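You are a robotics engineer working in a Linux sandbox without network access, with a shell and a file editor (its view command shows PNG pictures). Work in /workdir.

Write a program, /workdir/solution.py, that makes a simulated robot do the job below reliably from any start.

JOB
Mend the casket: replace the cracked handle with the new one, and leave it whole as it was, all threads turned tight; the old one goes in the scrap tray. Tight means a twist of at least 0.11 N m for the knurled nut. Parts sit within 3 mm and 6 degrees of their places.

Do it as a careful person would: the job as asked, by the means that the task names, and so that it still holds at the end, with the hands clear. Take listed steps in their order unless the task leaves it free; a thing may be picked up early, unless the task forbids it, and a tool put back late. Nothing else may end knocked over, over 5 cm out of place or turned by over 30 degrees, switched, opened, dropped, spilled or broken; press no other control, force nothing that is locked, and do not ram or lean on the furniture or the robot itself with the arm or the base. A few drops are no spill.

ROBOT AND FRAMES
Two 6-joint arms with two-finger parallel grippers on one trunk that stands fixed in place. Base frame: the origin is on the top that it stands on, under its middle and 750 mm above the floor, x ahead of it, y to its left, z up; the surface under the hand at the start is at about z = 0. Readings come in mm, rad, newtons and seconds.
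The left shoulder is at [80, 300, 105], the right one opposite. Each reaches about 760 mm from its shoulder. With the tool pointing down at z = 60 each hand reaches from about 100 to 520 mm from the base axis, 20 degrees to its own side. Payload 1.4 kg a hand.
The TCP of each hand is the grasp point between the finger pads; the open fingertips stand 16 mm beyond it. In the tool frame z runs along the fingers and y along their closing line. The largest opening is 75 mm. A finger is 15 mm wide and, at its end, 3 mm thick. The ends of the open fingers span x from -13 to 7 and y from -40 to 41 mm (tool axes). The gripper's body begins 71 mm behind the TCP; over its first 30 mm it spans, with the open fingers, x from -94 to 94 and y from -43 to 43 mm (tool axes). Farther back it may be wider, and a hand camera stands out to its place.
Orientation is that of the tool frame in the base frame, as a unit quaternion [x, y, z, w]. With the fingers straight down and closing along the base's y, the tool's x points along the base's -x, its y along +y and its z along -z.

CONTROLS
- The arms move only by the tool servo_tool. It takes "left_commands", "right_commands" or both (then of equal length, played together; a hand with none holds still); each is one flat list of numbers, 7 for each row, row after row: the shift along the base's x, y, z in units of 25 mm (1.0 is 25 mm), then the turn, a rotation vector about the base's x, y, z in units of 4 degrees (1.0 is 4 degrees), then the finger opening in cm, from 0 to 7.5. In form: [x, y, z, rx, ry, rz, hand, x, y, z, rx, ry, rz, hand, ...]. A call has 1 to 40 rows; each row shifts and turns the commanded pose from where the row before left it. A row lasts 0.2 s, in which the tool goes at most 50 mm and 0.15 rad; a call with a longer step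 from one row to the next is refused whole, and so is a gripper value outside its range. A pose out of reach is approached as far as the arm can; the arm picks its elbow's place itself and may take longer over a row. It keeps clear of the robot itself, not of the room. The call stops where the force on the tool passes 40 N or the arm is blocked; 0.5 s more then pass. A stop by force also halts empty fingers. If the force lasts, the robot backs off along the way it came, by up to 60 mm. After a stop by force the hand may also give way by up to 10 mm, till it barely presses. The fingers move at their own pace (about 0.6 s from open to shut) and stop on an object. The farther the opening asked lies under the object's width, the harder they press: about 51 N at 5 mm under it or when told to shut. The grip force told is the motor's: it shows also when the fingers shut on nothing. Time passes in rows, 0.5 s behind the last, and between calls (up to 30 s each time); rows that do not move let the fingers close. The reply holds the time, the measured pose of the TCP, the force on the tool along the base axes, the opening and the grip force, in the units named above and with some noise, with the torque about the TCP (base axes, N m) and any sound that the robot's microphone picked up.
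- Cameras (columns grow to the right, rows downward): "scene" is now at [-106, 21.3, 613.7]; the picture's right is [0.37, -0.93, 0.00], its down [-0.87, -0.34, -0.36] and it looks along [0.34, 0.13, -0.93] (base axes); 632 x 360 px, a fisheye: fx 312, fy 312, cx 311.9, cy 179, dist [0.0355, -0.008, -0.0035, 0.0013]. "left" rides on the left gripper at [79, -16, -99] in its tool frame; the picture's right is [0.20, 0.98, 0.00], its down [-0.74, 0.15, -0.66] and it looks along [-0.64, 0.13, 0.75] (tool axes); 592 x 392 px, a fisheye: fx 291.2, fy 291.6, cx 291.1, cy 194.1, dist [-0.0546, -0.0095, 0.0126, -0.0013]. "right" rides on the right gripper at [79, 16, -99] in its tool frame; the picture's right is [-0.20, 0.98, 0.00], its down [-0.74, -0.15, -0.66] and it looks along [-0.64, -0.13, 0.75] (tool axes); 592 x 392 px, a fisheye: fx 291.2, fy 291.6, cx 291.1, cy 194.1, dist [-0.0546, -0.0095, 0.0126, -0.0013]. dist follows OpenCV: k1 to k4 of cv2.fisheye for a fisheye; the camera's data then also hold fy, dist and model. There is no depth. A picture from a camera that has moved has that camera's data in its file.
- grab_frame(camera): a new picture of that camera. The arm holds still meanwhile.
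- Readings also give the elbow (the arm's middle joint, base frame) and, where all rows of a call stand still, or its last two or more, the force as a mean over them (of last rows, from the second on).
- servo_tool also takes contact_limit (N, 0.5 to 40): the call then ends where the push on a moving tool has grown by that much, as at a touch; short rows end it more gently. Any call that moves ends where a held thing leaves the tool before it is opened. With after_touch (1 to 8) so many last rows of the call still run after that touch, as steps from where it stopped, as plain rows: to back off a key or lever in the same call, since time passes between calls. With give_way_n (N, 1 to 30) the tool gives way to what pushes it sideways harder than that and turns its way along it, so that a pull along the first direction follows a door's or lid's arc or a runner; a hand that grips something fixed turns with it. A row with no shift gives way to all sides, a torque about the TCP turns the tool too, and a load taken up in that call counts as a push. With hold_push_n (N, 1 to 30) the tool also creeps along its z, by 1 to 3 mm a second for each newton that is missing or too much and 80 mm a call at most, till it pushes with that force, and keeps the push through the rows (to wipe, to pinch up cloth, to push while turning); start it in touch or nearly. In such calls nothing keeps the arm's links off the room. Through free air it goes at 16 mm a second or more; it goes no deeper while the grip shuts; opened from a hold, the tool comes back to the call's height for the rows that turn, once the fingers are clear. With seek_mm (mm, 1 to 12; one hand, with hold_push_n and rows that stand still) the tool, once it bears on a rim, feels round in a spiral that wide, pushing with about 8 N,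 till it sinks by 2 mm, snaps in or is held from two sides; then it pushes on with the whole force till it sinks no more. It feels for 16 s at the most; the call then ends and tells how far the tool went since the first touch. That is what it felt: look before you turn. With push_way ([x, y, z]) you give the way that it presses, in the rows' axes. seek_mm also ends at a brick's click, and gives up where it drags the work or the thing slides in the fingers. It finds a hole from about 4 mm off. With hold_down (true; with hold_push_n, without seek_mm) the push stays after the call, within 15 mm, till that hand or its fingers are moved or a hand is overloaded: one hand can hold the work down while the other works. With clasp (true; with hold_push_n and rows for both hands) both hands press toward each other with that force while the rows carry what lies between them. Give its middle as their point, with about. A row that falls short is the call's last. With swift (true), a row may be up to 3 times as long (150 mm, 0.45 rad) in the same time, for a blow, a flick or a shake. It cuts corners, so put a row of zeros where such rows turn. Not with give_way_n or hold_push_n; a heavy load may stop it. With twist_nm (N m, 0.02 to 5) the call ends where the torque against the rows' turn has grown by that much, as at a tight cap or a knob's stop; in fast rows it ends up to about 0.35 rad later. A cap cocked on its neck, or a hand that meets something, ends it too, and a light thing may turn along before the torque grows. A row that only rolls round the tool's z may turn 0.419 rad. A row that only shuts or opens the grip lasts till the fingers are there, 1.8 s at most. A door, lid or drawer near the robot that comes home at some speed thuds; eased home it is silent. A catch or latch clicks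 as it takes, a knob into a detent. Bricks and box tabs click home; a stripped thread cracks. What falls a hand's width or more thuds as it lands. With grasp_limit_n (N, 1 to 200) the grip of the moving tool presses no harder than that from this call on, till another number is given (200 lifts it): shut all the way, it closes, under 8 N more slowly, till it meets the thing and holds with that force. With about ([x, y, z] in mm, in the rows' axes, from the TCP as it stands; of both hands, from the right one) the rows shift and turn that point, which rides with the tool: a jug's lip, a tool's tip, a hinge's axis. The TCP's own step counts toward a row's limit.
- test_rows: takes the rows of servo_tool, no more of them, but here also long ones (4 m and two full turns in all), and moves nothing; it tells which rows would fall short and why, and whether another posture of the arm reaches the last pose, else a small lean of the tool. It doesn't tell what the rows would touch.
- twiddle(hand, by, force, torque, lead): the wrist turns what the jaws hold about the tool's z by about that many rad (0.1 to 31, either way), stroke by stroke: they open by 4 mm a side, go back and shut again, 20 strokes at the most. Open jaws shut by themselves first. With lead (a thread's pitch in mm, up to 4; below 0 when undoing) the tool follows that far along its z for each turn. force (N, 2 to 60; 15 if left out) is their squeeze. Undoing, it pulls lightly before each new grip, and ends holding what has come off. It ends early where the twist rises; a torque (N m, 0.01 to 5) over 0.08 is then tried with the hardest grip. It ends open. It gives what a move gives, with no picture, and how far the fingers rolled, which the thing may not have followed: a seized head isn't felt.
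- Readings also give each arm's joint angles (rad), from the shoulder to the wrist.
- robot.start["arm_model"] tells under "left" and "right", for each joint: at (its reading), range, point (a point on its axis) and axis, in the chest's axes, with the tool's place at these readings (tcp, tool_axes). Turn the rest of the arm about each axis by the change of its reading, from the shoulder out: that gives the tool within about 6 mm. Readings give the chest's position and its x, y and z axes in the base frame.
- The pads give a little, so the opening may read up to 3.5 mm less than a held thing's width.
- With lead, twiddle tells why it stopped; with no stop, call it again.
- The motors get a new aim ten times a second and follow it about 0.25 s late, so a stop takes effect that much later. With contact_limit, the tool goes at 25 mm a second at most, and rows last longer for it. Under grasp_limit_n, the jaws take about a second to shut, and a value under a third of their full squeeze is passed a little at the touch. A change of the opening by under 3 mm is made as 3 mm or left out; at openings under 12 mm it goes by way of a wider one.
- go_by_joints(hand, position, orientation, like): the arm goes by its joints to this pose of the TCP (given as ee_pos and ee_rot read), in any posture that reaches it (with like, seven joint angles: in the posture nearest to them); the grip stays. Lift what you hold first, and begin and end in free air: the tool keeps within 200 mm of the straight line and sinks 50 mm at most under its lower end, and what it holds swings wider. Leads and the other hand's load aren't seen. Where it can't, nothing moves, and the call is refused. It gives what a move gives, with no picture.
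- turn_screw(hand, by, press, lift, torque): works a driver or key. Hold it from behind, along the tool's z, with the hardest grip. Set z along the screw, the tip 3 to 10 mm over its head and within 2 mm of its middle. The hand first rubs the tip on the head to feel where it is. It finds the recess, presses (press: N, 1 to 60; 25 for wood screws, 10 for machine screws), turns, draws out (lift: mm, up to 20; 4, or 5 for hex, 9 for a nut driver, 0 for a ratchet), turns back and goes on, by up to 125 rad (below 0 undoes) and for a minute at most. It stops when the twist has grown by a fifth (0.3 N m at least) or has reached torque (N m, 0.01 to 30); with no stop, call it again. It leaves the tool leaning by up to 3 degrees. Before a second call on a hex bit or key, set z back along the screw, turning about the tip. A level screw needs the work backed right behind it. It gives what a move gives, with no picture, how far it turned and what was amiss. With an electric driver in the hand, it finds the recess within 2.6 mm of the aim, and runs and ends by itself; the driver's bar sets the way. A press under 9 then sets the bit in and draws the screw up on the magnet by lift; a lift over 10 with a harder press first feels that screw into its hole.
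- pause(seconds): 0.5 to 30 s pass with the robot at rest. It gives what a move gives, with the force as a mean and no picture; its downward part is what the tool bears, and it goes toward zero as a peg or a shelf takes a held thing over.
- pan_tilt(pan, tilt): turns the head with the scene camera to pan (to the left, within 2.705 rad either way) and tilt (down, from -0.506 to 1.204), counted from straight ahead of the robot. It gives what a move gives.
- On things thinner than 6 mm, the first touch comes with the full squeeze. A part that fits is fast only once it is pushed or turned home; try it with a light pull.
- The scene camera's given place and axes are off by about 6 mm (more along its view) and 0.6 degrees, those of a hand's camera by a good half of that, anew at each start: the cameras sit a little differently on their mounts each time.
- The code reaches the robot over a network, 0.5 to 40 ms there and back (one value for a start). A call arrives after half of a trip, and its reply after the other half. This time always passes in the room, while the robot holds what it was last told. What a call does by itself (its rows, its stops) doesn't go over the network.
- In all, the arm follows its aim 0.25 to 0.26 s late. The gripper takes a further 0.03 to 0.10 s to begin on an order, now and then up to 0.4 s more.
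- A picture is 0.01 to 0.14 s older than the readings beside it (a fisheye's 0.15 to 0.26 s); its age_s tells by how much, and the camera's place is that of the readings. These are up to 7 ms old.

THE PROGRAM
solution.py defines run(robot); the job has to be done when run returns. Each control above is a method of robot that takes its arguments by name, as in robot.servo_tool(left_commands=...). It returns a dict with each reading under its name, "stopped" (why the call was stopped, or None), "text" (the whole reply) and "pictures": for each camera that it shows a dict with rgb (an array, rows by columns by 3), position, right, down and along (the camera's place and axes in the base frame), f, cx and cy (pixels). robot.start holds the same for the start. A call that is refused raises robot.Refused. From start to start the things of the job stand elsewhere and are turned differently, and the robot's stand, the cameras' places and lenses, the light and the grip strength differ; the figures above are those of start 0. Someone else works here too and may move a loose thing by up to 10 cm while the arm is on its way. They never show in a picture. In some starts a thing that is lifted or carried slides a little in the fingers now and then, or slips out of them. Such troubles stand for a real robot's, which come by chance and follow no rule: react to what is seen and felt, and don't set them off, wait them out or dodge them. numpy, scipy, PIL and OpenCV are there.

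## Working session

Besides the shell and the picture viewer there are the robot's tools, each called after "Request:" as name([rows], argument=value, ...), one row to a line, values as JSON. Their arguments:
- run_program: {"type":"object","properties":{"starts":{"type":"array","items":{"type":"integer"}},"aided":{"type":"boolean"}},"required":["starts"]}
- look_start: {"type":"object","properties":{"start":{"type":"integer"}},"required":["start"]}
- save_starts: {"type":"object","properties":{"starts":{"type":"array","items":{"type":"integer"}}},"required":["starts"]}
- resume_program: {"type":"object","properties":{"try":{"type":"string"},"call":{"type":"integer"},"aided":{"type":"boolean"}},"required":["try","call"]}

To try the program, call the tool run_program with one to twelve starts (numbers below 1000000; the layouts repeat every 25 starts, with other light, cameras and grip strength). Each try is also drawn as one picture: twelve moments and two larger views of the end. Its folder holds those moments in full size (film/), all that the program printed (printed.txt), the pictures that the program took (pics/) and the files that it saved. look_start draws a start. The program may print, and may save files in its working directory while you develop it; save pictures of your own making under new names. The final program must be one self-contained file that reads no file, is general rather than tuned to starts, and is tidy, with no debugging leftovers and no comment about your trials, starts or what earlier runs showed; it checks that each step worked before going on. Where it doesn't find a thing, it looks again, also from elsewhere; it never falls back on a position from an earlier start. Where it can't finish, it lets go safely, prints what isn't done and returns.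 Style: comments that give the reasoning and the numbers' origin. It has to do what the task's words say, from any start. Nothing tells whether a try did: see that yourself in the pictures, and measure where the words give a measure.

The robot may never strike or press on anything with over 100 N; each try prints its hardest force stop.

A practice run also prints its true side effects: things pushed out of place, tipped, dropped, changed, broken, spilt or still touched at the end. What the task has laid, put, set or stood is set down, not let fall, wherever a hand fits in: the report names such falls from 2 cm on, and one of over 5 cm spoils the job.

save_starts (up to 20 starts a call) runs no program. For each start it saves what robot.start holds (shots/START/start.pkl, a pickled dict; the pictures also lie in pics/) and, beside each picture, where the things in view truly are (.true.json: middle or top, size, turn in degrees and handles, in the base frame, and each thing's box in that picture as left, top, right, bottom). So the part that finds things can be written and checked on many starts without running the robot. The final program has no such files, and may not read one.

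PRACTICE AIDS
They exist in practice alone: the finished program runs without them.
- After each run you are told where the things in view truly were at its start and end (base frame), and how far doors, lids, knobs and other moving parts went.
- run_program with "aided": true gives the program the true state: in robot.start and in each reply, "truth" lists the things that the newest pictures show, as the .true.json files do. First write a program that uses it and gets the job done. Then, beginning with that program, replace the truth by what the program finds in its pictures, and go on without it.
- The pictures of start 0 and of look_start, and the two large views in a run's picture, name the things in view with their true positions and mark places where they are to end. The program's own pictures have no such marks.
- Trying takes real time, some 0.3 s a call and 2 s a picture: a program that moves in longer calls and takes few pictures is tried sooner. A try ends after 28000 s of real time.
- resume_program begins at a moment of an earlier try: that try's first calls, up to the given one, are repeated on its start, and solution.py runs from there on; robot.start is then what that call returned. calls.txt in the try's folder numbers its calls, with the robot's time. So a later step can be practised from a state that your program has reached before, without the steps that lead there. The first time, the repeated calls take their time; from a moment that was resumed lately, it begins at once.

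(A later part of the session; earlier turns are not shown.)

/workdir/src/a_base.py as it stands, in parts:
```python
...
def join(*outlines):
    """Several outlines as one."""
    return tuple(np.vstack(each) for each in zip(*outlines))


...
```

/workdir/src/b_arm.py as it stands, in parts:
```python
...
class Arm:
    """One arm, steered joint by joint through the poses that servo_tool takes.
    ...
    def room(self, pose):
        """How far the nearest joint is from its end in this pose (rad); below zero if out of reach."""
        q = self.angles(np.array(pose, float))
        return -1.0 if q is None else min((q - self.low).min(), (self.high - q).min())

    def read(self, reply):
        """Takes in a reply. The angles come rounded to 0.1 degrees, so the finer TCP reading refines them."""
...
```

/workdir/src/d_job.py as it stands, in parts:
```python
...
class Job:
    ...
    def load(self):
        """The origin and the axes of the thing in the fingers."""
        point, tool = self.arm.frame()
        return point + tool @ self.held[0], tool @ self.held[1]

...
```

Request:
run_program(starts=[306,308,313,319,321,323,332,334,336,341,350,367])

```text
start 306: the program ran to its end; ended at 484 s after 352 calls; force stops 0; side effects: none; picture: runs/034_start306/film.png
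truly, at the start (base frame, mm): green casket middle [331.0, 113.0, 42.0], turned -67.0 degrees; new handle middle [273.0, -92.0, 18.0], turned 14.0 degrees; handle collar middle [301.0, 188.0, 71.0], turned -67.0 degrees; handle collar middle [363.0, 40.0, 71.0], turned -67.0 degrees; knurled nut middle [301.0, 188.0, 81.0], turned -67.0 degrees; knurled nut middle [363.0, 40.0, 81.0], turned -67.0 degrees; cracked handle middle [332.0, 114.0, 79.0], turned -67.0 degrees; scrap tray top [245.0, 317.0, 4.0], turned -90.0 degrees; corner guard middle [352.0, -238.0, 21.0], turned 180.0 degrees; leather rosette middle [417.0, -205.0, 27.0], turned -90.0 degrees; peg board middle [357.0, -205.0, 15.0], turned -90.0 degrees; red box bag middle [395.0, -430.0, 56.0], turned -90.0 degrees; corner guard middle [292.0, -238.0, 21.0], turned 180.0 degrees; corner guard middle [352.0, -172.0, 21.0], turned 90.0 degrees; scrap tray middle [245.0, 317.0, 13.0], turned -90.0 degrees; corner guard middle [292.0, -172.0, 21.0], turned 90.0 degrees
truly, at the end (base frame, mm): green casket middle [330.0, 113.0, 42.0], turned -67.0 degrees; new handle middle [279.0, -15.0, 11.0], turned -15.0 degrees; handle collar middle [276.0, 146.0, 66.0], turned -67.0 degrees; handle collar middle [314.0, 53.0, 66.0], turned -67.0 degrees; knurled nut middle [344.0, 176.0, 69.0], turned -81.0 degrees; knurled nut middle [385.0, 82.0, 69.0], turned -86.0 degrees; cracked handle middle [242.0, 317.0, 22.0], turned 0.0 degrees; scrap tray top [245.0, 317.0, 4.0], turned -90.0 degrees; red box bag middle [395.0, -430.0, 56.0], turned -90.0 degrees; black spindle nut middle [290.0, 460.0, 8.0], turned -90.0 degrees; beeswax stick middle [370.0, 470.0, 28.0], turned -82.0 degrees; brass spacer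 middle [215.0, 465.0, 6.0], turned -90.0 degrees; scrap tray middle [245.0, 317.0, 13.0], turned -90.0 degrees; felt buff middle [310.0, 540.0, 9.0], turned -90.0 degrees; corner guard middle [292.0, -238.0, 21.0], turned 180.0 degrees; corner guard middle [352.0, -238.0, 21.0], turned 180.0 degrees
Trouble: the left arm was stopped: stopped in row 8 (left hand): the held thing left the tool; the commanded pose is now the measured one
Trouble: the new handle is nowhere to be seen
Trouble: the new handle is nowhere to be seen
Trouble: the new handle is nowhere to be seen
Not done: fitting the new handle, putting back a collar, putting back a collar, tightening a nut, tightening a nut

start 308: the program ran to its end; ended at 928 s after 626 calls; force stops 0; side effects: none; picture: runs/034_start308/film.png
truly, at the start (base frame, mm): green casket middle [317.0, 74.0, 42.0], turned -119.0 degrees; new handle middle [201.0, -101.0, 18.0], turned -10.0 degrees; handle collar middle [357.0, 144.0, 71.0], turned -119.0 degrees; knurled nut middle [357.0, 144.0, 81.0], turned -119.0 degrees; knurled nut middle [279.0, 4.0, 81.0], turned -119.0 degrees; cracked handle middle [318.0, 74.0, 79.0], turned -119.0 degrees; scrap tray top [245.0, 317.0, 4.0], turned -90.0 degrees; corner guard middle [352.0, -238.0, 21.0], turned 180.0 degrees; leather rosette middle [417.0, -205.0, 27.0], turned -90.0 degrees; peg board middle [357.0, -205.0, 15.0], turned -90.0 degrees; red box bag middle [395.0, -430.0, 56.0], turned -90.0 degrees; corner guard middle [292.0, -238.0, 21.0], turned 180.0 degrees; corner guard middle [352.0, -172.0, 21.0], turned 90.0 degrees; scrap tray middle [245.0, 317.0, 13.0], turned -90.0 degrees; corner guard middle [292.0, -172.0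, 21.0], turned 90.0 degrees; beeswax stick middle [370.0, 470.0, 28.0], turned -82.0 degrees
truly, at the end (base frame, mm): green casket middle [318.0, 72.0, 42.0], turned -119.0 degrees; new handle middle [319.0, 71.0, 79.0], turned 61.0 degrees; handle collar middle [358.0, 142.0, 71.0], turned -119.0 degrees; handle collar middle [280.0, 2.0, 71.0], turned -121.0 degrees; knurled nut middle [358.0, 141.0, 81.0], turned -160.0 degrees; knurled nut middle [280.0, 2.0, 81.0], turned -159.0 degrees; cracked handle middle [242.0, 318.0, 22.0], turned -180.0 degrees; scrap tray top [245.0, 317.0, 4.0], turned -90.0 degrees; red box bag middle [395.0, -430.0, 56.0], turned -90.0 degrees; black spindle nut middle [290.0, 460.0, 8.0], turned -90.0 degrees; beeswax stick middle [370.0, 470.0, 28.0], turned -82.0 degrees; brass spacer middle [215.0, 465.0, 6.0], turned -90.0 degrees; scrap tray middle [245.0, 317.0, 13.0], turned -90.0 degrees; felt buff middle [310.0, 540.0, 9.0], turned -90.0 degrees; corner guard middle [292.0, -238.0, 21.0], turned 180.0 degrees; corner guard middle [352.0, -238.0, 21.0], turned 180.0 degrees
The casket is mended.

start 313: the program ran to its end; ended at 857 s after 592 calls; force stops 0; side effects: none; picture: runs/034_start313/film.png
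truly, at the start (base frame, mm): green casket middle [168.0, 87.0, 42.0], turned -111.0 degrees; new handle middle [358.0, 117.0, 18.0], turned -82.0 degrees; knurled nut middle [198.0, 162.0, 81.0], turned -111.0 degrees; knurled nut middle [142.0, 12.0, 81.0], turned -111.0 degrees; cracked handle middle [170.0, 87.0, 79.0], turned -111.0 degrees; scrap tray top [245.0, 317.0, 4.0], turned -90.0 degrees; corner guard middle [352.0, -238.0, 21.0], turned 180.0 degrees; leather rosette middle [417.0, -205.0, 27.0], turned -90.0 degrees; peg board middle [357.0, -205.0, 15.0], turned -90.0 degrees; red box bag middle [395.0, -430.0, 56.0], turned -90.0 degrees; corner guard middle [292.0, -238.0, 21.0], turned 180.0 degrees; corner guard middle [352.0, -172.0, 21.0], turned 90.0 degrees; scrap tray middle [245.0, 317.0, 13.0], turned -90.0 degrees; corner guard middle [292.0, -172.0, 21.0], turned 90.0 degrees; beeswax stick middle [370.0, 470.0, 28.0], turned -82.0 degrees; leaflet middle [582.0, 158.0, 133.0], turned -86.0 degrees
truly, at the end (base frame, mm): green casket middle [170.0, 87.0, 42.0], turned -110.0 degrees; new handle middle [171.0, 86.0, 79.0], turned -111.0 degrees; handle collar middle [199.0, 161.0, 71.0], turned -112.0 degrees; handle collar middle [143.0, 12.0, 71.0], turned -112.0 degrees; knurled nut middle [199.0, 161.0, 81.0], turned -147.0 degrees; knurled nut middle [143.0, 11.0, 81.0], turned -162.0 degrees; cracked handle middle [242.0, 318.0, 22.0], turned 1.0 degrees; scrap tray top [245.0, 317.0, 4.0], turned -90.0 degrees; red box bag middle [395.0, -430.0, 56.0], turned -90.0 degrees; black spindle nut middle [290.0, 460.0, 8.0], turned -90.0 degrees; beeswax stick middle [370.0, 470.0, 28.0], turned -82.0 degrees; scrap tray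 middle [245.0, 317.0, 13.0], turned -90.0 degrees; felt buff middle [310.0, 540.0, 9.0], turned -90.0 degrees; corner guard middle [292.0, -238.0, 21.0], turned 180.0 degrees; corner guard middle [352.0, -238.0, 21.0], turned 180.0 degrees; orange guide nut middle [390.0, 545.0, 8.0], turned -90.0 degrees
The casket is mended.

start 319: the program ran to its end; ended at 995 s after 702 calls; force stops 0; side effects: none; picture: runs/034_start319/film.png
truly, at the start (base frame, mm): green casket middle [194.0, 108.0, 42.0], turned -78.0 degrees; new handle middle [382.0, -39.0, 18.0], turned -64.0 degrees; knurled nut middle [179.0, 187.0, 81.0], turned -78.0 degrees; knurled nut middle [212.0, 30.0, 81.0], turned -78.0 degrees; cracked handle middle [196.0, 108.0, 79.0], turned -78.0 degrees; scrap tray top [245.0, 317.0, 4.0], turned -90.0 degrees; corner guard middle [352.0, -238.0, 21.0], turned 180.0 degrees; leather rosette middle [417.0, -205.0, 27.0], turned -90.0 degrees; peg board middle [357.0, -205.0, 15.0], turned -90.0 degrees; red box bag middle [395.0, -430.0, 56.0], turned -90.0 degrees; corner guard middle [292.0, -238.0, 21.0], turned 180.0 degrees; corner guard middle [352.0, -172.0, 21.0], turned 90.0 degrees; scrap tray middle [245.0, 317.0, 13.0], turned -90.0 degrees; corner guard middle [292.0, -172.0, 21.0], turned 90.0 degrees; beeswax stick middle [370.0, 470.0, 28.0], turned -82.0 degrees; black spindle nut middle [290.0, 460.0, 8.0], turned -90.0 degrees
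truly, at the end (base frame, mm): green casket middle [195.0, 108.0, 42.0], turned -78.0 degrees; new handle middle [196.0, 108.0, 79.0], turned -78.0 degrees; handle collar middle [179.0, 187.0, 71.0], turned -77.0 degrees; handle collar middle [212.0, 31.0, 71.0], turned -79.0 degrees; knurled nut middle [180.0, 187.0, 81.0], turned -109.0 degrees; knurled nut middle [213.0, 30.0, 81.0], turned -128.0 degrees; cracked handle middle [240.0, 317.0, 22.0], turned 1.0 degrees; scrap tray top [245.0, 317.0, 4.0], turned -90.0 degrees; red box bag middle [395.0, -430.0, 56.0], turned -90.0 degrees; black spindle nut middle [290.0, 460.0, 8.0], turned -90.0 degrees; beeswax stick middle [370.0, 470.0, 28.0], turned -82.0 degrees; brass spacer middle [215.0, 465.0, 6.0], turned -90.0 degrees; scrap tray middle [245.0, 317.0, 13.0], turned -90.0 degrees; felt buff middle [310.0, 540.0, 9.0], turned -90.0 degrees; corner guard middle [292.0, -238.0, 21.0], turned 180.0 degrees; corner guard middle [352.0, -238.0, 21.0], turned 180.0 degrees
The casket is mended.

start 321: the program ran to its end; ended at 1023 s after 728 calls; force stops 0; side effects: none; picture: runs/034_start321/film.png
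truly, at the start (base frame, mm): green casket middle [353.0, 72.0, 42.0], turned -90.0 degrees; new handle middle [295.0, -134.0, 18.0], turned 10.0 degrees; handle collar middle [355.0, 152.0, 71.0], turned -90.0 degrees; handle collar middle [355.0, -8.0, 71.0], turned -90.0 degrees; knurled nut middle [355.0, 152.0, 81.0], turned -90.0 degrees; knurled nut middle [355.0, -8.0, 81.0], turned -90.0 degrees; cracked handle middle [355.0, 72.0, 79.0], turned -90.0 degrees; scrap tray top [245.0, 267.0, 4.0], turned -90.0 degrees; leather rosette middle [417.0, -255.0, 27.0], turned -90.0 degrees; corner guard middle [352.0, -288.0, 21.0], turned 180.0 degrees; peg board middle [357.0, -255.0, 15.0], turned -90.0 degrees; corner guard middle [352.0, -222.0, 21.0], turned 90.0 degrees; corner guard middle [292.0, -288.0, 21.0], turned 180.0 degrees; beeswax stick middle [370.0, 420.0, 28.0], turned -82.0 degrees; corner guard middle [292.0, -222.0, 21.0], turned 90.0 degrees; scrap tray middle [245.0, 267.0, 13.0], turned -90.0 degrees
truly, at the end (base frame, mm): green casket middle [353.0, 70.0, 42.0], turned -91.0 degrees; new handle middle [355.0, 69.0, 79.0], turned 89.0 degrees; handle collar middle [356.0, 150.0, 71.0], turned -88.0 degrees; handle collar middle [354.0, -11.0, 71.0], turned -89.0 degrees; knurled nut middle [356.0, 150.0, 81.0], turned -123.0 degrees; knurled nut middle [353.0, -10.0, 81.0], turned -123.0 degrees; cracked handle middle [244.0, 268.0, 22.0], turned 1.0 degrees; scrap tray top [245.0, 267.0, 4.0], turned -90.0 degrees; black spindle nut middle [290.0, 410.0, 8.0], turned -90.0 degrees; beeswax stick middle [370.0, 420.0, 28.0], turned -82.0 degrees; red box bag middle [395.0, -480.0, 56.0], turned -90.0 degrees; brass spacer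 middle [215.0, 415.0, 6.0], turned -90.0 degrees; felt buff middle [310.0, 490.0, 9.0], turned -90.0 degrees; corner guard middle [292.0, -288.0, 21.0], turned 180.0 degrees; grooved burnisher middle [220.0, 495.0, 16.0], turned -90.0 degrees; corner guard middle [352.0, -288.0, 21.0], turned 180.0 degrees
The casket is mended.

start 323: the program ran to its end; ended at 945 s after 679 calls; force stops 0; side effects: none; picture: runs/034_start323/film.png
truly, at the start (base frame, mm): green casket middle [326.0, 136.0, 42.0], turned -113.0 degrees; new handle middle [210.0, -65.0, 18.0], turned 170.0 degrees; handle collar middle [359.0, 209.0, 71.0], turned -113.0 degrees; knurled nut middle [359.0, 209.0, 81.0], turned -113.0 degrees; knurled nut middle [297.0, 62.0, 81.0], turned -113.0 degrees; cracked handle middle [328.0, 135.0, 79.0], turned -113.0 degrees; scrap tray top [158.0, 107.0, 4.0], turned 0.0 degrees; leather rosette middle [367.0, -255.0, 27.0], turned -90.0 degrees; corner guard middle [302.0, -288.0, 21.0], turned 180.0 degrees; peg board middle [307.0, -255.0, 15.0], turned -90.0 degrees; corner guard middle [302.0, -222.0, 21.0], turned 90.0 degrees; beeswax stick middle [320.0, 420.0, 28.0], turned -82.0 degrees; corner guard middle [242.0, -288.0, 21.0], turned 180.0 degrees; corner guard middle [242.0, -222.0, 21.0], turned 90.0 degrees; red box bag middle [345.0, -480.0, 56.0], turned -90.0 degrees; black spindle nut middle [240.0, 410.0, 8.0], turned -90.0 degrees
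truly, at the end (base frame, mm): green casket middle [325.0, 137.0, 42.0], turned -113.0 degrees; new handle middle [326.0, 136.0, 79.0], turned -113.0 degrees; handle collar middle [357.0, 210.0, 71.0], turned -112.0 degrees; handle collar middle [296.0, 62.0, 71.0], turned -114.0 degrees; knurled nut middle [357.0, 210.0, 81.0], turned 173.0 degrees; knurled nut middle [295.0, 62.0, 81.0], turned -153.0 degrees; cracked handle middle [156.0, 111.0, 22.0], turned 90.0 degrees; scrap tray top [158.0, 107.0, 4.0], turned 0.0 degrees; red box bag middle [345.0, -480.0, 56.0], turned -90.0 degrees; beeswax stick middle [320.0, 420.0, 28.0], turned -82.0 degrees; black spindle nut middle [240.0, 410.0, 8.0], turned -90.0 degrees; felt buff middle [260.0, 490.0, 9.0], turned -90.0 degrees; corner guard middle [302.0, -288.0, 21.0], turned 180.0 degrees; corner guard middle [242.0, -288.0, 21.0], turned 180.0 degrees; orange guide nut middle [340.0, 495.0, 8.0], turned -90.0 degrees; leather rosette middle [367.0, -255.0, 27.0], turned -90.0 degrees
The casket is mended.

start 332: the program ran to its end; ended at 910 s after 1014 calls; force stops 0; side effects: none; picture: runs/034_start332/film.png
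truly, at the start (base frame, mm): green casket middle [332.0, 116.0, 42.0], turned -84.0 degrees; new handle middle [154.0, 261.0, 18.0], turned -100.0 degrees; handle collar middle [325.0, 196.0, 71.0], turned -84.0 degrees; handle collar middle [342.0, 36.0, 71.0], turned -84.0 degrees; knurled nut middle [325.0, 196.0, 81.0], turned -84.0 degrees; knurled nut middle [342.0, 36.0, 81.0], turned -84.0 degrees; cracked handle middle [333.0, 116.0, 79.0], turned -84.0 degrees; scrap tray top [245.0, 417.0, 4.0], turned -90.0 degrees; red box bag middle [395.0, -330.0, 56.0], turned -90.0 degrees; corner guard middle [352.0, -138.0, 21.0], turned 180.0 degrees; leaflet middle [576.0, 199.0, 133.0], turned -79.0 degrees; corner guard middle [292.0, -138.0, 21.0], turned 180.0 degrees; leather rosette middle [417.0, -105.0, 27.0], turned -90.0 degrees; scrap tray middle [245.0, 417.0, 13.0], turned -90.0 degrees; peg board middle [357.0, -105.0, 15.0], turned -90.0 degrees; leaflet middle [639.0, -330.0, 133.0], turned -90.0 degrees
truly, at the end (base frame, mm): green casket middle [332.0, 115.0, 42.0], turned -84.0 degrees; new handle middle [333.0, 114.0, 79.0], turned -84.0 degrees; handle collar middle [324.0, 194.0, 71.0], turned -83.0 degrees; handle collar middle [341.0, 35.0, 71.0], turned -83.0 degrees; knurled nut middle [325.0, 195.0, 81.0], turned -127.0 degrees; knurled nut middle [342.0, 36.0, 81.0], turned -125.0 degrees; cracked handle middle [242.0, 417.0, 22.0], turned 0.0 degrees; scrap tray top [245.0, 417.0, 4.0], turned -90.0 degrees; scrap tray middle [245.0, 417.0, 13.0], turned -90.0 degrees; red box bag middle [395.0, -330.0, 56.0], turned -90.0 degrees; black spindle nut middle [290.0, 560.0, 8.0], turned -90.0 degrees; beeswax stick middle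 [370.0, 570.0, 28.0], turned -82.0 degrees; steel collar middle [145.0, 590.0, 5.0], turned -90.0 degrees; orange guide nut middle [390.0, 645.0, 8.0], turned -90.0 degrees; corner guard middle [292.0, -138.0, 21.0], turned 180.0 degrees; corner guard middle [352.0, -138.0, 21.0], turned 180.0 degrees
The casket is mended.

start 334: the program ran to its end; ended at 1025 s after 726 calls; force stops 0; side effects: none; picture: runs/034_start334/film.png
truly, at the start (base frame, mm): green casket middle [357.0, 20.0, 42.0], turned -91.0 degrees; new handle middle [169.0, 99.0, 18.0], turned 137.0 degrees; handle collar middle [360.0, 100.0, 71.0], turned -91.0 degrees; handle collar middle [357.0, -60.0, 71.0], turned -91.0 degrees; knurled nut middle [360.0, 100.0, 81.0], turned -91.0 degrees; knurled nut middle [357.0, -60.0, 81.0], turned -91.0 degrees; cracked handle middle [359.0, 20.0, 79.0], turned -91.0 degrees; scrap tray top [245.0, 317.0, 4.0], turned -90.0 degrees; corner guard middle [352.0, -238.0, 21.0], turned 180.0 degrees; leather rosette middle [417.0, -205.0, 27.0], turned -90.0 degrees; red box bag middle [395.0, -430.0, 56.0], turned -90.0 degrees; peg board middle [357.0, -205.0, 15.0], turned -90.0 degrees; corner guard middle [292.0, -238.0, 21.0], turned 180.0 degrees; corner guard middle [352.0, -172.0, 21.0], turned 90.0 degrees; scrap tray middle [245.0, 317.0, 13.0], turned -90.0 degrees; corner guard middle [292.0, -172.0, 21.0], turned 90.0 degrees
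truly, at the end (base frame, mm): green casket middle [353.0, 26.0, 42.0], turned -96.0 degrees; new handle middle [355.0, 27.0, 79.0], turned 85.0 degrees; handle collar middle [362.0, 106.0, 71.0], turned -95.0 degrees; handle collar middle [347.0, -53.0, 71.0], turned -96.0 degrees; knurled nut middle [362.0, 106.0, 81.0], turned -125.0 degrees; knurled nut middle [347.0, -53.0, 81.0], turned -169.0 degrees; cracked handle middle [243.0, 318.0, 22.0], turned 0.0 degrees; scrap tray top [245.0, 317.0, 4.0], turned -90.0 degrees; red box bag middle [395.0, -430.0, 56.0], turned -90.0 degrees; black spindle nut middle [290.0, 460.0, 8.0], turned -90.0 degrees; beeswax stick middle [370.0, 470.0, 28.0], turned -82.0 degrees; scrap tray middle [245.0, 317.0, 13.0], turned -90.0 degrees; felt buff middle [310.0, 540.0, 9.0], turned -90.0 degrees; corner guard middle [292.0, -238.0, 21.0], turned 180.0 degrees; orange guide nut middle [390.0, 545.0, 8.0], turned -90.0 degrees; corner guard middle [352.0, -238.0, 21.0], turned 180.0 degrees
The casket is mended.

start 336: the program ran to its end; ended at 1000 s after 713 calls; force stops 0; side effects: none; picture: runs/034_start336/film.png
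truly, at the start (base frame, mm): green casket middle [378.0, 59.0, 42.0], turned -88.0 degrees; new handle middle [167.0, 48.0, 18.0], turned -169.0 degrees; handle collar middle [377.0, 139.0, 71.0], turned -88.0 degrees; handle collar middle [382.0, -21.0, 71.0], turned -88.0 degrees; knurled nut middle [377.0, 139.0, 81.0], turned -88.0 degrees; knurled nut middle [382.0, -21.0, 81.0], turned -88.0 degrees; cracked handle middle [379.0, 59.0, 79.0], turned -88.0 degrees; scrap tray top [245.0, 317.0, 4.0], turned -90.0 degrees; corner guard middle [352.0, -238.0, 21.0], turned 180.0 degrees; leather rosette middle [417.0, -205.0, 27.0], turned -90.0 degrees; peg board middle [357.0, -205.0, 15.0], turned -90.0 degrees; red box bag middle [395.0, -430.0, 56.0], turned -90.0 degrees; corner guard middle [292.0, -238.0, 21.0], turned 180.0 degrees; corner guard middle [352.0, -172.0, 21.0], turned 90.0 degrees; scrap tray middle [245.0, 317.0, 13.0], turned -90.0 degrees; corner guard middle [292.0, -172.0, 21.0], turned 90.0 degrees
truly, at the end (base frame, mm): green casket middle [371.0, 63.0, 42.0], turned -90.0 degrees; new handle middle [373.0, 62.0, 79.0], turned 90.0 degrees; handle collar middle [372.0, -17.0, 71.0], turned -90.0 degrees; knurled nut middle [373.0, 143.0, 81.0], turned -125.0 degrees; knurled nut middle [372.0, -17.0, 81.0], turned -145.0 degrees; cracked handle middle [244.0, 316.0, 22.0], turned 1.0 degrees; scrap tray top [245.0, 317.0, 4.0], turned -90.0 degrees; red box bag middle [395.0, -430.0, 56.0], turned -90.0 degrees; black spindle nut middle [290.0, 460.0, 8.0], turned -90.0 degrees; beeswax stick middle [370.0, 470.0, 28.0], turned -82.0 degrees; scrap tray middle [245.0, 317.0, 13.0], turned -90.0 degrees; felt buff middle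 [310.0, 540.0, 9.0], turned -90.0 degrees; corner guard middle [292.0, -238.0, 21.0], turned 180.0 degrees; corner guard middle [352.0, -238.0, 21.0], turned 180.0 degrees; orange guide nut middle [390.0, 545.0, 8.0], turned -90.0 degrees; steel collar middle [135.0, 560.0, 5.0], turned -90.0 degrees
The casket is mended.

start 341: the program ran to its end; ended at 976 s after 684 calls; force stops 0; side effects: none; picture: runs/034_start341/film.png
truly, at the start (base frame, mm): green casket middle [373.0, 259.0, 42.0], turned -106.0 degrees; new handle middle [208.0, 19.0, 18.0], turned 19.0 degrees; handle collar middle [396.0, 336.0, 71.0], turned -106.0 degrees; handle collar middle [352.0, 182.0, 71.0], turned -106.0 degrees; knurled nut middle [396.0, 336.0, 81.0], turned -106.0 degrees; knurled nut middle [352.0, 182.0, 81.0], turned -106.0 degrees; cracked handle middle [374.0, 259.0, 79.0], turned -106.0 degrees; scrap tray top [200.0, 207.0, 4.0], turned -169.0 degrees; red box bag middle [395.0, -330.0, 56.0], turned -90.0 degrees; corner guard middle [352.0, -138.0, 21.0], turned 180.0 degrees; leaflet middle [592.0, 202.0, 133.0], turned -92.0 degrees; corner guard middle [292.0, -138.0, 21.0], turned 180.0 degrees; leather rosette middle [417.0, -105.0, 27.0], turned -90.0 degrees; peg board middle [357.0, -105.0, 15.0], turned -90.0 degrees; leaflet middle [639.0, -330.0, 133.0], turned -90.0 degrees; scrap tray middle [200.0, 207.0, 13.0], turned -169.0 degrees
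truly, at the end (base frame, mm): green casket middle [373.0, 258.0, 42.0], turned -106.0 degrees; new handle middle [374.0, 259.0, 79.0], turned 74.0 degrees; handle collar middle [396.0, 334.0, 71.0], turned -107.0 degrees; handle collar middle [352.0, 182.0, 71.0], turned -104.0 degrees; knurled nut middle [396.0, 335.0, 81.0], turned -145.0 degrees; knurled nut middle [352.0, 181.0, 81.0], turned -149.0 degrees; cracked handle middle [201.0, 206.0, 22.0], turned -79.0 degrees; scrap tray top [200.0, 207.0, 4.0], turned -169.0 degrees; red box bag middle [395.0, -330.0, 56.0], turned -90.0 degrees; black spindle nut middle [290.0, 560.0, 8.0], turned -90.0 degrees; beeswax stick middle [370.0, 570.0, 28.0], turned -82.0 degrees; scrap tray middle [200.0, 207.0, 13.0], turned -169.0 degrees; felt buff middle [310.0, 640.0, 9.0], turned -90.0 degrees; steel collar middle [145.0, 590.0, 5.0], turned -90.0 degrees; corner guard middle [292.0, -138.0, 21.0], turned 180.0 degrees; orange guide nut middle [390.0, 645.0, 8.0], turned -90.0 degrees
The casket is mended.

start 350: the program ran to its end; ended at 820 s after 560 calls; force stops 0; side effects: none; picture: runs/034_start350/film.png
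truly, at the start (base frame, mm): green casket middle [201.0, 122.0, 42.0], turned -92.0 degrees; new handle middle [387.0, 112.0, 18.0], turned 56.0 degrees; knurled nut middle [205.0, 202.0, 81.0], turned -92.0 degrees; knurled nut middle [199.0, 42.0, 81.0], turned -92.0 degrees; cracked handle middle [202.0, 122.0, 79.0], turned -92.0 degrees; scrap tray top [245.0, 367.0, 4.0], turned -90.0 degrees; red box bag middle [395.0, -380.0, 56.0], turned -90.0 degrees; corner guard middle [352.0, -188.0, 21.0], turned 180.0 degrees; leather rosette middle [417.0, -155.0, 27.0], turned -90.0 degrees; corner guard middle [292.0, -188.0, 21.0], turned 180.0 degrees; peg board middle [357.0, -155.0, 15.0], turned -90.0 degrees; scrap tray middle [245.0, 367.0, 13.0], turned -90.0 degrees; corner guard middle [352.0, -122.0, 21.0], turned 90.0 degrees; corner guard middle [292.0, -122.0, 21.0], turned 90.0 degrees; beeswax stick middle [370.0, 520.0, 28.0], turned -82.0 degrees; leaflet middle [639.0, -380.0, 133.0], turned -90.0 degrees
truly, at the end (base frame, mm): green casket middle [201.0, 121.0, 42.0], turned -92.0 degrees; new handle middle [202.0, 120.0, 79.0], turned -92.0 degrees; handle collar middle [205.0, 201.0, 71.0], turned -92.0 degrees; handle collar middle [198.0, 42.0, 71.0], turned -93.0 degrees; knurled nut middle [206.0, 201.0, 81.0], turned -133.0 degrees; knurled nut middle [199.0, 41.0, 81.0], turned -131.0 degrees; cracked handle middle [240.0, 369.0, 22.0], turned 1.0 degrees; scrap tray top [245.0, 367.0, 4.0], turned -90.0 degrees; red box bag middle [395.0, -380.0, 56.0], turned -90.0 degrees; scrap tray middle [245.0, 367.0, 13.0], turned -90.0 degrees; black spindle nut middle [290.0, 510.0, 8.0], turned -90.0 degrees; beeswax stick middle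 [370.0, 520.0, 28.0], turned -82.0 degrees; felt buff middle [310.0, 590.0, 9.0], turned -90.0 degrees; corner guard middle [292.0, -188.0, 21.0], turned 180.0 degrees; corner guard middle [352.0, -188.0, 21.0], turned 180.0 degrees; steel collar middle [135.0, 610.0, 5.0], turned -90.0 degrees
The casket is mended.

start 367: the program ran to its end; ended at 1010 s after 704 calls; force stops 0; side effects: none; picture: runs/034_start367/film.png
truly, at the start (base frame, mm): green casket middle [226.0, 90.0, 42.0], turned -73.0 degrees; new handle middle [363.0, 16.0, 18.0], turned -99.0 degrees; handle collar middle [203.0, 166.0, 71.0], turned -73.0 degrees; knurled nut middle [203.0, 166.0, 81.0], turned -73.0 degrees; knurled nut middle [251.0, 14.0, 81.0], turned -73.0 degrees; cracked handle middle [227.0, 90.0, 79.0], turned -73.0 degrees; scrap tray top [245.0, 317.0, 4.0], turned -90.0 degrees; corner guard middle [352.0, -238.0, 21.0], turned 180.0 degrees; leather rosette middle [417.0, -205.0, 27.0], turned -90.0 degrees; peg board middle [357.0, -205.0, 15.0], turned -90.0 degrees; red box bag middle [395.0, -430.0, 56.0], turned -90.0 degrees; corner guard middle [292.0, -238.0, 21.0], turned 180.0 degrees; corner guard middle [352.0, -172.0, 21.0], turned 90.0 degrees; scrap tray middle [245.0, 317.0, 13.0], turned -90.0 degrees; corner guard middle [292.0, -172.0, 21.0], turned 90.0 degrees; beeswax stick middle [370.0, 470.0, 28.0], turned -82.0 degrees
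truly, at the end (base frame, mm): green casket middle [226.0, 90.0, 42.0], turned -73.0 degrees; new handle middle [227.0, 91.0, 79.0], turned -72.0 degrees; handle collar middle [251.0, 14.0, 71.0], turned -74.0 degrees; knurled nut middle [203.0, 167.0, 81.0], turned -108.0 degrees; knurled nut middle [251.0, 14.0, 81.0], turned -112.0 degrees; cracked handle middle [241.0, 318.0, 22.0], turned 1.0 degrees; scrap tray top [245.0, 317.0, 4.0], turned -90.0 degrees; red box bag middle [395.0, -430.0, 56.0], turned -90.0 degrees; black spindle nut middle [290.0, 460.0, 8.0], turned -90.0 degrees; beeswax stick middle [370.0, 470.0, 28.0], turned -82.0 degrees; scrap tray middle [245.0, 317.0, 13.0], turned -90.0 degrees; felt buff middle [310.0, 540.0, 9.0], turned -90.0 degrees; corner guard middle [292.0, -238.0, 21.0], turned 180.0 degrees; orange guide nut middle [390.0, 545.0, 8.0], turned -90.0 degrees; corner guard middle [352.0, -238.0, 21.0], turned 180.0 degrees; peg board middle [357.0, -205.0, 15.0], turned -90.0 degrees
The casket is mended.
```

View /workdir/runs/034_start306/film.png

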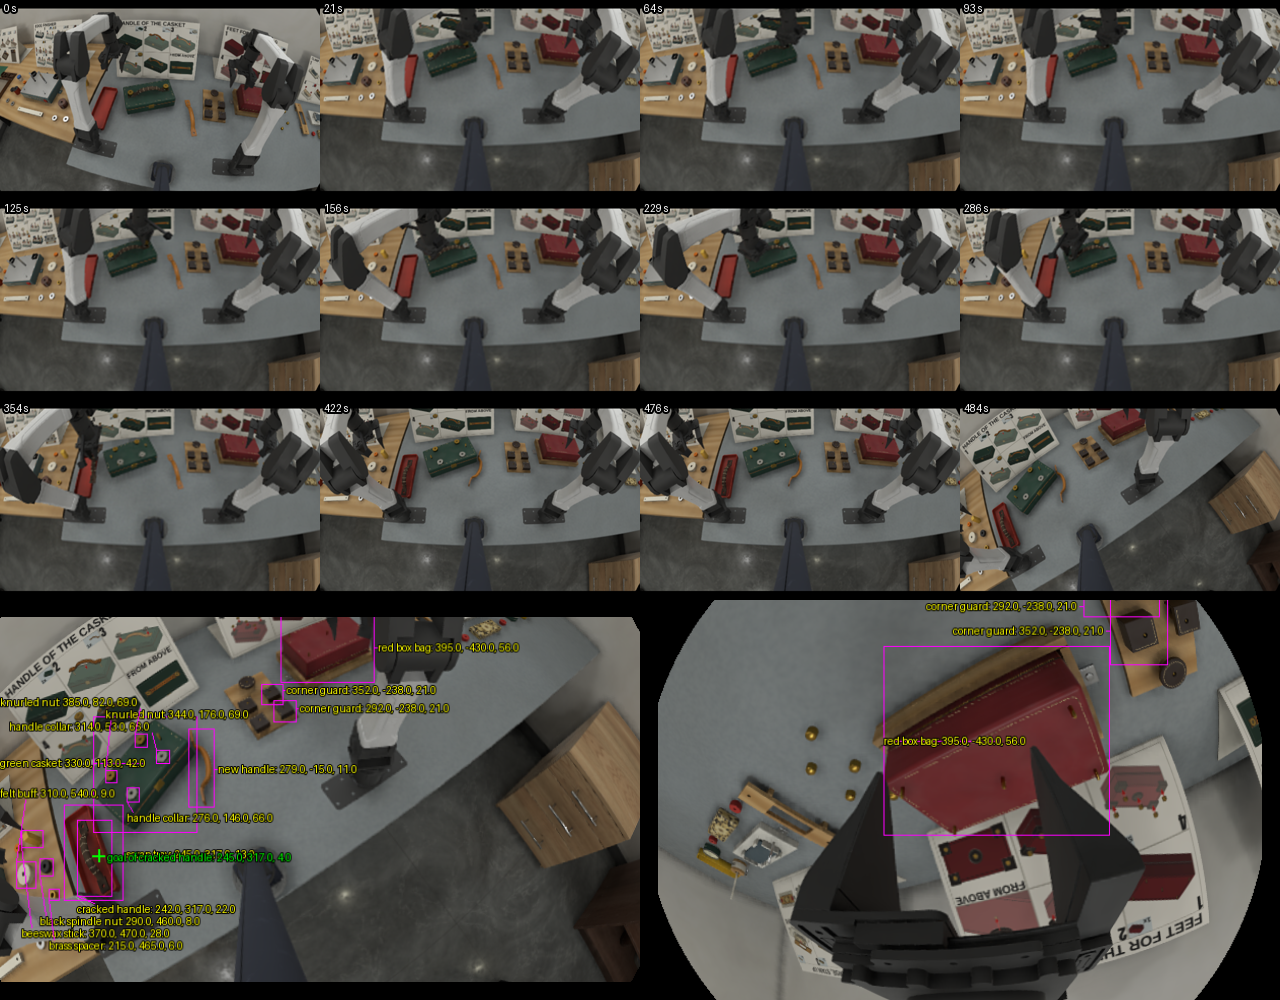

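```bash
cd /workdir; tail -75 runs/034_start306/calls.txt | tr '\n' ';'; ls runs/034_start306/pics | grep png | tail -22 | tr '\n' ' '; ls runs/034_start306
```

```text
278 394.9 s servo_tool;279 395.8 s servo_tool;280 396.9 s pause;281 396.9 s grab_frame;282 398.3 s servo_tool;283 401.0 s servo_tool;284 401.8 s go_by_joints;285 402.5 s servo_tool;286 403.4 s servo_tool;287 404.1 s go_by_joints;288 407.9 s servo_tool;289 408.9 s pause;290 408.9 s grab_frame;291 410.6 s servo_tool;292 411.7 s pause;293 411.7 s grab_frame;294 414.0 s servo_tool;295 415.0 s pause;296 415.0 s grab_frame;297 420.1 s servo_tool;298 421.1 s pan_tilt;299 422.1 s pause;300 422.2 s grab_frame;301 424.0 s pan_tilt;302 425.0 s pause;303 425.0 s grab_frame;304 427.3 s pan_tilt;305 428.3 s pause;306 428.3 s grab_frame;307 429.6 s servo_tool;308 430.5 s servo_tool;309 431.3 s go_by_joints;310 434.8 s servo_tool;311 435.8 s pause;312 435.8 s grab_frame;313 437.7 s servo_tool;314 438.7 s pause;315 438.7 s grab_frame;316 441.0 s servo_tool;317 442.0 s pause;318 442.0 s grab_frame;319 446.6 s servo_tool;320 448.1 s pan_tilt;321 449.1 s pause;322 449.1 s grab_frame;323 450.7 s pan_tilt;324 451.8 s pause;325 451.8 s grab_frame;326 454.0 s pan_tilt;327 455.1 s pause;328 455.1 s grab_frame;329 456.1 s servo_tool;330 457.1 s servo_tool;331 457.8 s go_by_joints;332 461.4 s servo_tool;333 462.4 s pause;334 462.4 s grab_frame;335 464.2 s servo_tool;336 465.2 s pause;337 465.2 s grab_frame;338 467.6 s servo_tool;339 468.6 s pause;340 468.6 s grab_frame;341 473.4 s servo_tool;342 474.8 s pan_tilt;343 475.8 s pause;344 475.8 s grab_frame;345 477.5 s pan_tilt;346 478.5 s pause;347 478.5 s grab_frame;348 480.9 s pan_tilt;349 481.9 s pause;350 481.9 s grab_frame;351 483.1 s servo_tool;352 484.0 s servo_tool;279_left.png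 302_left.png 308_left.png 318_left.png 327_left.png 330_left.png 334_left.png 338_scene.png 341_scene.png 344_scene.png 350_left.png 353_left.png 356_left.png 360_scene.png 363_scene.png 366_scene.png 372_left.png 375_left.png 378_left.png 382_scene.png 385_scene.png 388_scene.png calls.txt
film
film.png
pics
printed.txt
solution.py
```

```bash
cd /workdir; cp solution.py old/final_v8.py; cat > an57.py <<'E'
import pickle,sys,numpy as np,types
src=''.join(open(f'src/{f}').read() for f in ('a_base.py','b_arm.py','c_vis.py','d_job.py'))
exec(src); note=lambda *a:None
np.set_printoptions(precision=2,suppress=True,linewidth=220)
st=pickle.load(open('shots/0/start.pkl','rb')); a=Arm(types.SimpleNamespace(start=st),'left')
print(a.low,a.high); print(a.points, a.zero_pos)
for tilt in (-0.7,-0.5,-0.3,0.7,1.0,1.2):
    print('tilt',tilt)
    for d in (-1.2,-0.8,-0.4,0,0.4,0.8,1.2):
        print('  d',d,np.array([min(a.room([80+r,300,z,d-np.pi/2,0,tilt]) for z in (30,60)) for r in range(150,601,50)]))
E
python3 an57.py; tail -5 runs/031_start179/dev.txt; for r in 031_start179 031_start177; do python3 - $r <<'E'
import pickle,sys
L=pickle.load(open(f'runs/{sys.argv[1]}/log.pkl','rb')); last={}
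for n,kw,r in L:
    for t in r.get('truth',[]):
        if 'handle' in t['name'] and 'collar' not in t['name'] or t['name']=='green casket': last[t['name']]=t
for t in last.values(): print(t)
E
done
```

```text
[-2.58 -1.54  0.03 -1.54  0.03 -2.06] [3.02 2.06 3.05 1.54 3.11 2.06]
[[ 60.  300.   64.2]
 [ 80.  299.8 105.1]
 [190.2 298.8 345. ]
 [442.1 296.6 357.4]
 [481.3 296.3 283.2]
 [441.6 296.2 248.1]] [396.9 294.4 117.3]
tilt -0.7
  d -1.2 [ 0.03 -0.08 -0.15 -0.21 -0.26 -0.3  -1.   -1.   -1.   -1.  ]
  d -0.8 [-0.01 -0.04 -0.1  -0.2  -0.36 -1.   -1.   -1.   -1.   -1.  ]
  d -0.4 [-0.05 -0.12 -0.21 -0.36 -0.69 -1.   -1.   -1.   -1.   -1.  ]
  d 0 [-0.07 -0.15 -0.27 -0.45 -1.   -1.   -1.   -1.   -1.   -1.  ]
  d 0.4 [-0.05 -0.13 -0.25 -0.44 -1.   -1.   -1.   -1.   -1.   -1.  ]
  d 0.8 [ 0.02 -0.05 -0.15 -0.31 -1.   -1.   -1.   -1.   -1.   -1.  ]
  d 1.2 [ 0.12  0.09  0.03 -0.07 -0.27 -1.   -1.   -1.   -1.   -1.  ]
tilt -0.5
  d -1.2 [-0.11 -0.22 -0.29 -0.35 -0.39 -0.42 -0.45 -1.   -1.   -1.  ]
  d -0.8 [ 0.09  0.09  0.04 -0.01 -0.12 -0.33 -1.   -1.   -1.   -1.  ]
  d -0.4 [ 0.06  0.03 -0.03 -0.13 -0.3  -1.   -1.   -1.   -1.   -1.  ]
  d 0 [ 0.06  0.01 -0.07 -0.19 -0.43 -1.   -1.   -1.   -1.   -1.  ]
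  d 0.4 [ 0.08  0.04 -0.05 -0.18 -0.45 -1.   -1.   -1.   -1.   -1.  ]
  d 0.8 [ 0.14  0.1   0.03 -0.09 -0.31 -1.   -1.   -1.   -1.   -1.  ]
  d 1.2 [ 0.23  0.22  0.17  0.08 -0.06 -1.   -1.   -1.   -1.   -1.  ]
tilt -0.3
  d -1.2 [-0.28 -0.37 -0.43 -0.48 -0.51 -0.53 -0.55 -1.   -1.   -1.  ]
  d -0.8 [ 0.08  0.   -0.05 -0.08 -0.11 -0.13 -0.4  -1.   -1.   -1.  ]
  d -0.4 [ 0.18  0.18  0.16  0.09 -0.01 -0.2  -1.   -1.   -1.   -1.  ]
  d 0 [ 0.19  0.18  0.13  0.05 -0.08 -0.4  -1.   -1.   -1.   -1.  ]
  d 0.4 [ 0.21  0.2   0.15  0.06 -0.09 -1.   -1.   -1.   -1.   -1.  ]
  d 0.8 [ 0.26  0.25  0.2   0.11 -0.03 -1.   -1.   -1.   -1.   -1.  ]
  d 1.2 [ 0.32  0.32  0.29  0.22  0.09 -0.17 -1.   -1.   -1.   -1.  ]
tilt 0.7
  d -1.2 [-1.62 -1.36 -1.18 -1.07 -1.   -0.94 -0.9  -0.87 -0.84 -1.  ]
  d -0.8 [-1.01 -0.66 -0.51 -0.43 -0.38 -0.35 -0.32 -0.3  -0.29 -0.28]
  d -0.4 [0.11 0.14 0.15 0.16 0.16 0.17 0.17 0.17 0.17 0.17]
  d 0 [0.15 0.17 0.27 0.41 0.57 0.6  0.58 0.57 0.56 0.56]
  d 0.4 [0.27 0.32 0.43 0.57 0.75 0.94 0.99 0.97 0.95 0.72]
  d 0.8 [ 0.46  0.55  0.68  0.84  0.91  0.91  0.84  0.73  0.48 -1.  ]
  d 1.2 [ 0.4   0.5   0.55  0.56  0.52  0.45  0.31 -1.   -1.   -1.  ]
tilt 1.0
  d -1.2 [-2.04 -1.76 -1.51 -1.32 -1.17 -1.07 -0.98 -0.92 -0.87 -1.  ]
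  d -0.8 [-1.71 -1.02 -0.63 -0.45 -0.34 -0.28 -0.24 -0.21 -0.18 -0.16]
  d -0.4 [-0.53 -0.07 -0.04  0.09  0.21  0.22  0.23  0.23  0.24  0.24]
  d 0 [-0.01 -0.08 -0.03  0.11  0.28  0.47  0.56  0.55  0.55  0.54]
  d 0.4 [0.16 0.13 0.2  0.33 0.49 0.68 0.88 0.87 0.85 0.84]
  d 0.8 [0.43 0.48 0.56 0.59 0.62 0.65 0.67 0.69 0.71 0.49]
  d 1.2 [ 0.28  0.39  0.48  0.53  0.54  0.51  0.42 -1.   -1.   -1.  ]
tilt 1.2
  d -1.2 [-2.27 -2.05 -1.81 -1.57 -1.36 -1.19 -1.05 -0.94 -0.85 -0.78]
  d -0.8 [-2.11 -1.36 -0.68 -0.37 -0.23 -0.14 -0.09 -0.06 -0.03 -0.01]
  d -0.4 [-1.91 -0.47 -0.23 -0.07  0.12  0.3   0.3   0.31  0.31  0.31]
  d 0 [-0.1  -0.23 -0.22 -0.04  0.15  0.34  0.54  0.53  0.53  0.52]
  d 0.4 [0.15 0.01 0.06 0.19 0.36 0.55 0.75 0.77 0.75 0.74]
  d 0.8 [0.41 0.34 0.35 0.39 0.43 0.47 0.51 0.53 0.56 0.58]
  d 1.2 [ 0.14  0.24  0.33  0.36  0.34  0.34  0.34  0.3  -1.   -1.  ]
    measure new handle 62.0 0.74 0.6 [347.63 141.55   1.93  55.96]
    measure new handle 0 0.78 0.25 [372.55 171.68   2.17  10.2 ]
Trouble: the new handle can't be made out
FAILED 6 fitting the new handle
real 487 cpu 73 calls 570
{'name': 'green casket', 'centre': [326.0, 134.0, 42.0], 'size': [224.0, 123.0, 84.0], 'yaw': -65.0, 'tilt': 0, 'foot_top_z': [0.0, 84.0]}
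{'name': 'new handle', 'centre': [347.0, 144.0, 73.0], 'size': [188.0, 24.0, 35.0], 'yaw': -65.0, 'tilt': 96, 'foot_top_z': [59.0, 86.0]}
{'name': 'cracked handle', 'centre': [246.0, 317.0, 22.0], 'size': [188.0, 24.0, 35.0], 'yaw': -1.0, 'tilt': 0, 'foot_top_z': [4.0, 39.0]}
{'name': 'green casket', 'centre': [310.0, 131.0, 42.0], 'size': [224.0, 123.0, 84.0], 'yaw': -62.0, 'tilt': 0, 'foot_top_z': [0.0, 84.0]}
{'name': 'new handle', 'centre': [289.0, -91.0, 18.0], 'size': [188.0, 24.0, 35.0], 'yaw': 166.0, 'tilt': 0, 'foot_top_z': [0.0, 35.0]}
{'name': 'cracked handle', 'centre': [245.0, 236.0, 55.0], 'size': [188.0, 24.0, 35.0], 'yaw': -1.0, 'tilt': 24, 'foot_top_z': [0.0, 109.0]}
```

```bash
cd /workdir && cmp solution.py old/final_v8.py && echo same && wc -l solution.py && ls src old runs | head -100
```

```text
same
1803 solution.py
old:
a_base.py
b_arm.py
c_vis.py
final_v8.py
h_fault.py
v1
v2
v3
v4
v5
v6
v7
v8
x1.py
x2.py
x3.py
z_dev.py

runs:
003_start0
004_start0
005_start0
006_start0
007_start0
008_start0
009_start0
010_start16
010_start3
010_start7
010_start9
011_start0
011_start10
011_start20
011_start3
011_start7
011_start9
012_start0
012_start10
012_start12
012_start20
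012_start3
012_start30
012_start41
012_start9
013_start7
014_start12
014_start7
015_start0
015_start3
015_start41
015_start9
016_start0
016_start3
016_start41
016_start9
017_start0
018_start35
018_start4
019_start0
020_start10
020_start20
020_start21
020_start23
020_start3
020_start41
020_start7
020_start9
021_start100
021_start101
021_start102
021_start105
021_start106
021_start108
021_start111
021_start112
021_start113
021_start20
021_start23
021_start7
022_start105
022_start23
023_start23
024_start100
024_start101
024_start111
024_start114
024_start115
024_start116
024_start117
024_start118
024_start119
024_start122
024_start124
024_start7
025_start7
026_start7
027_start7
028_start7
029_start125
```

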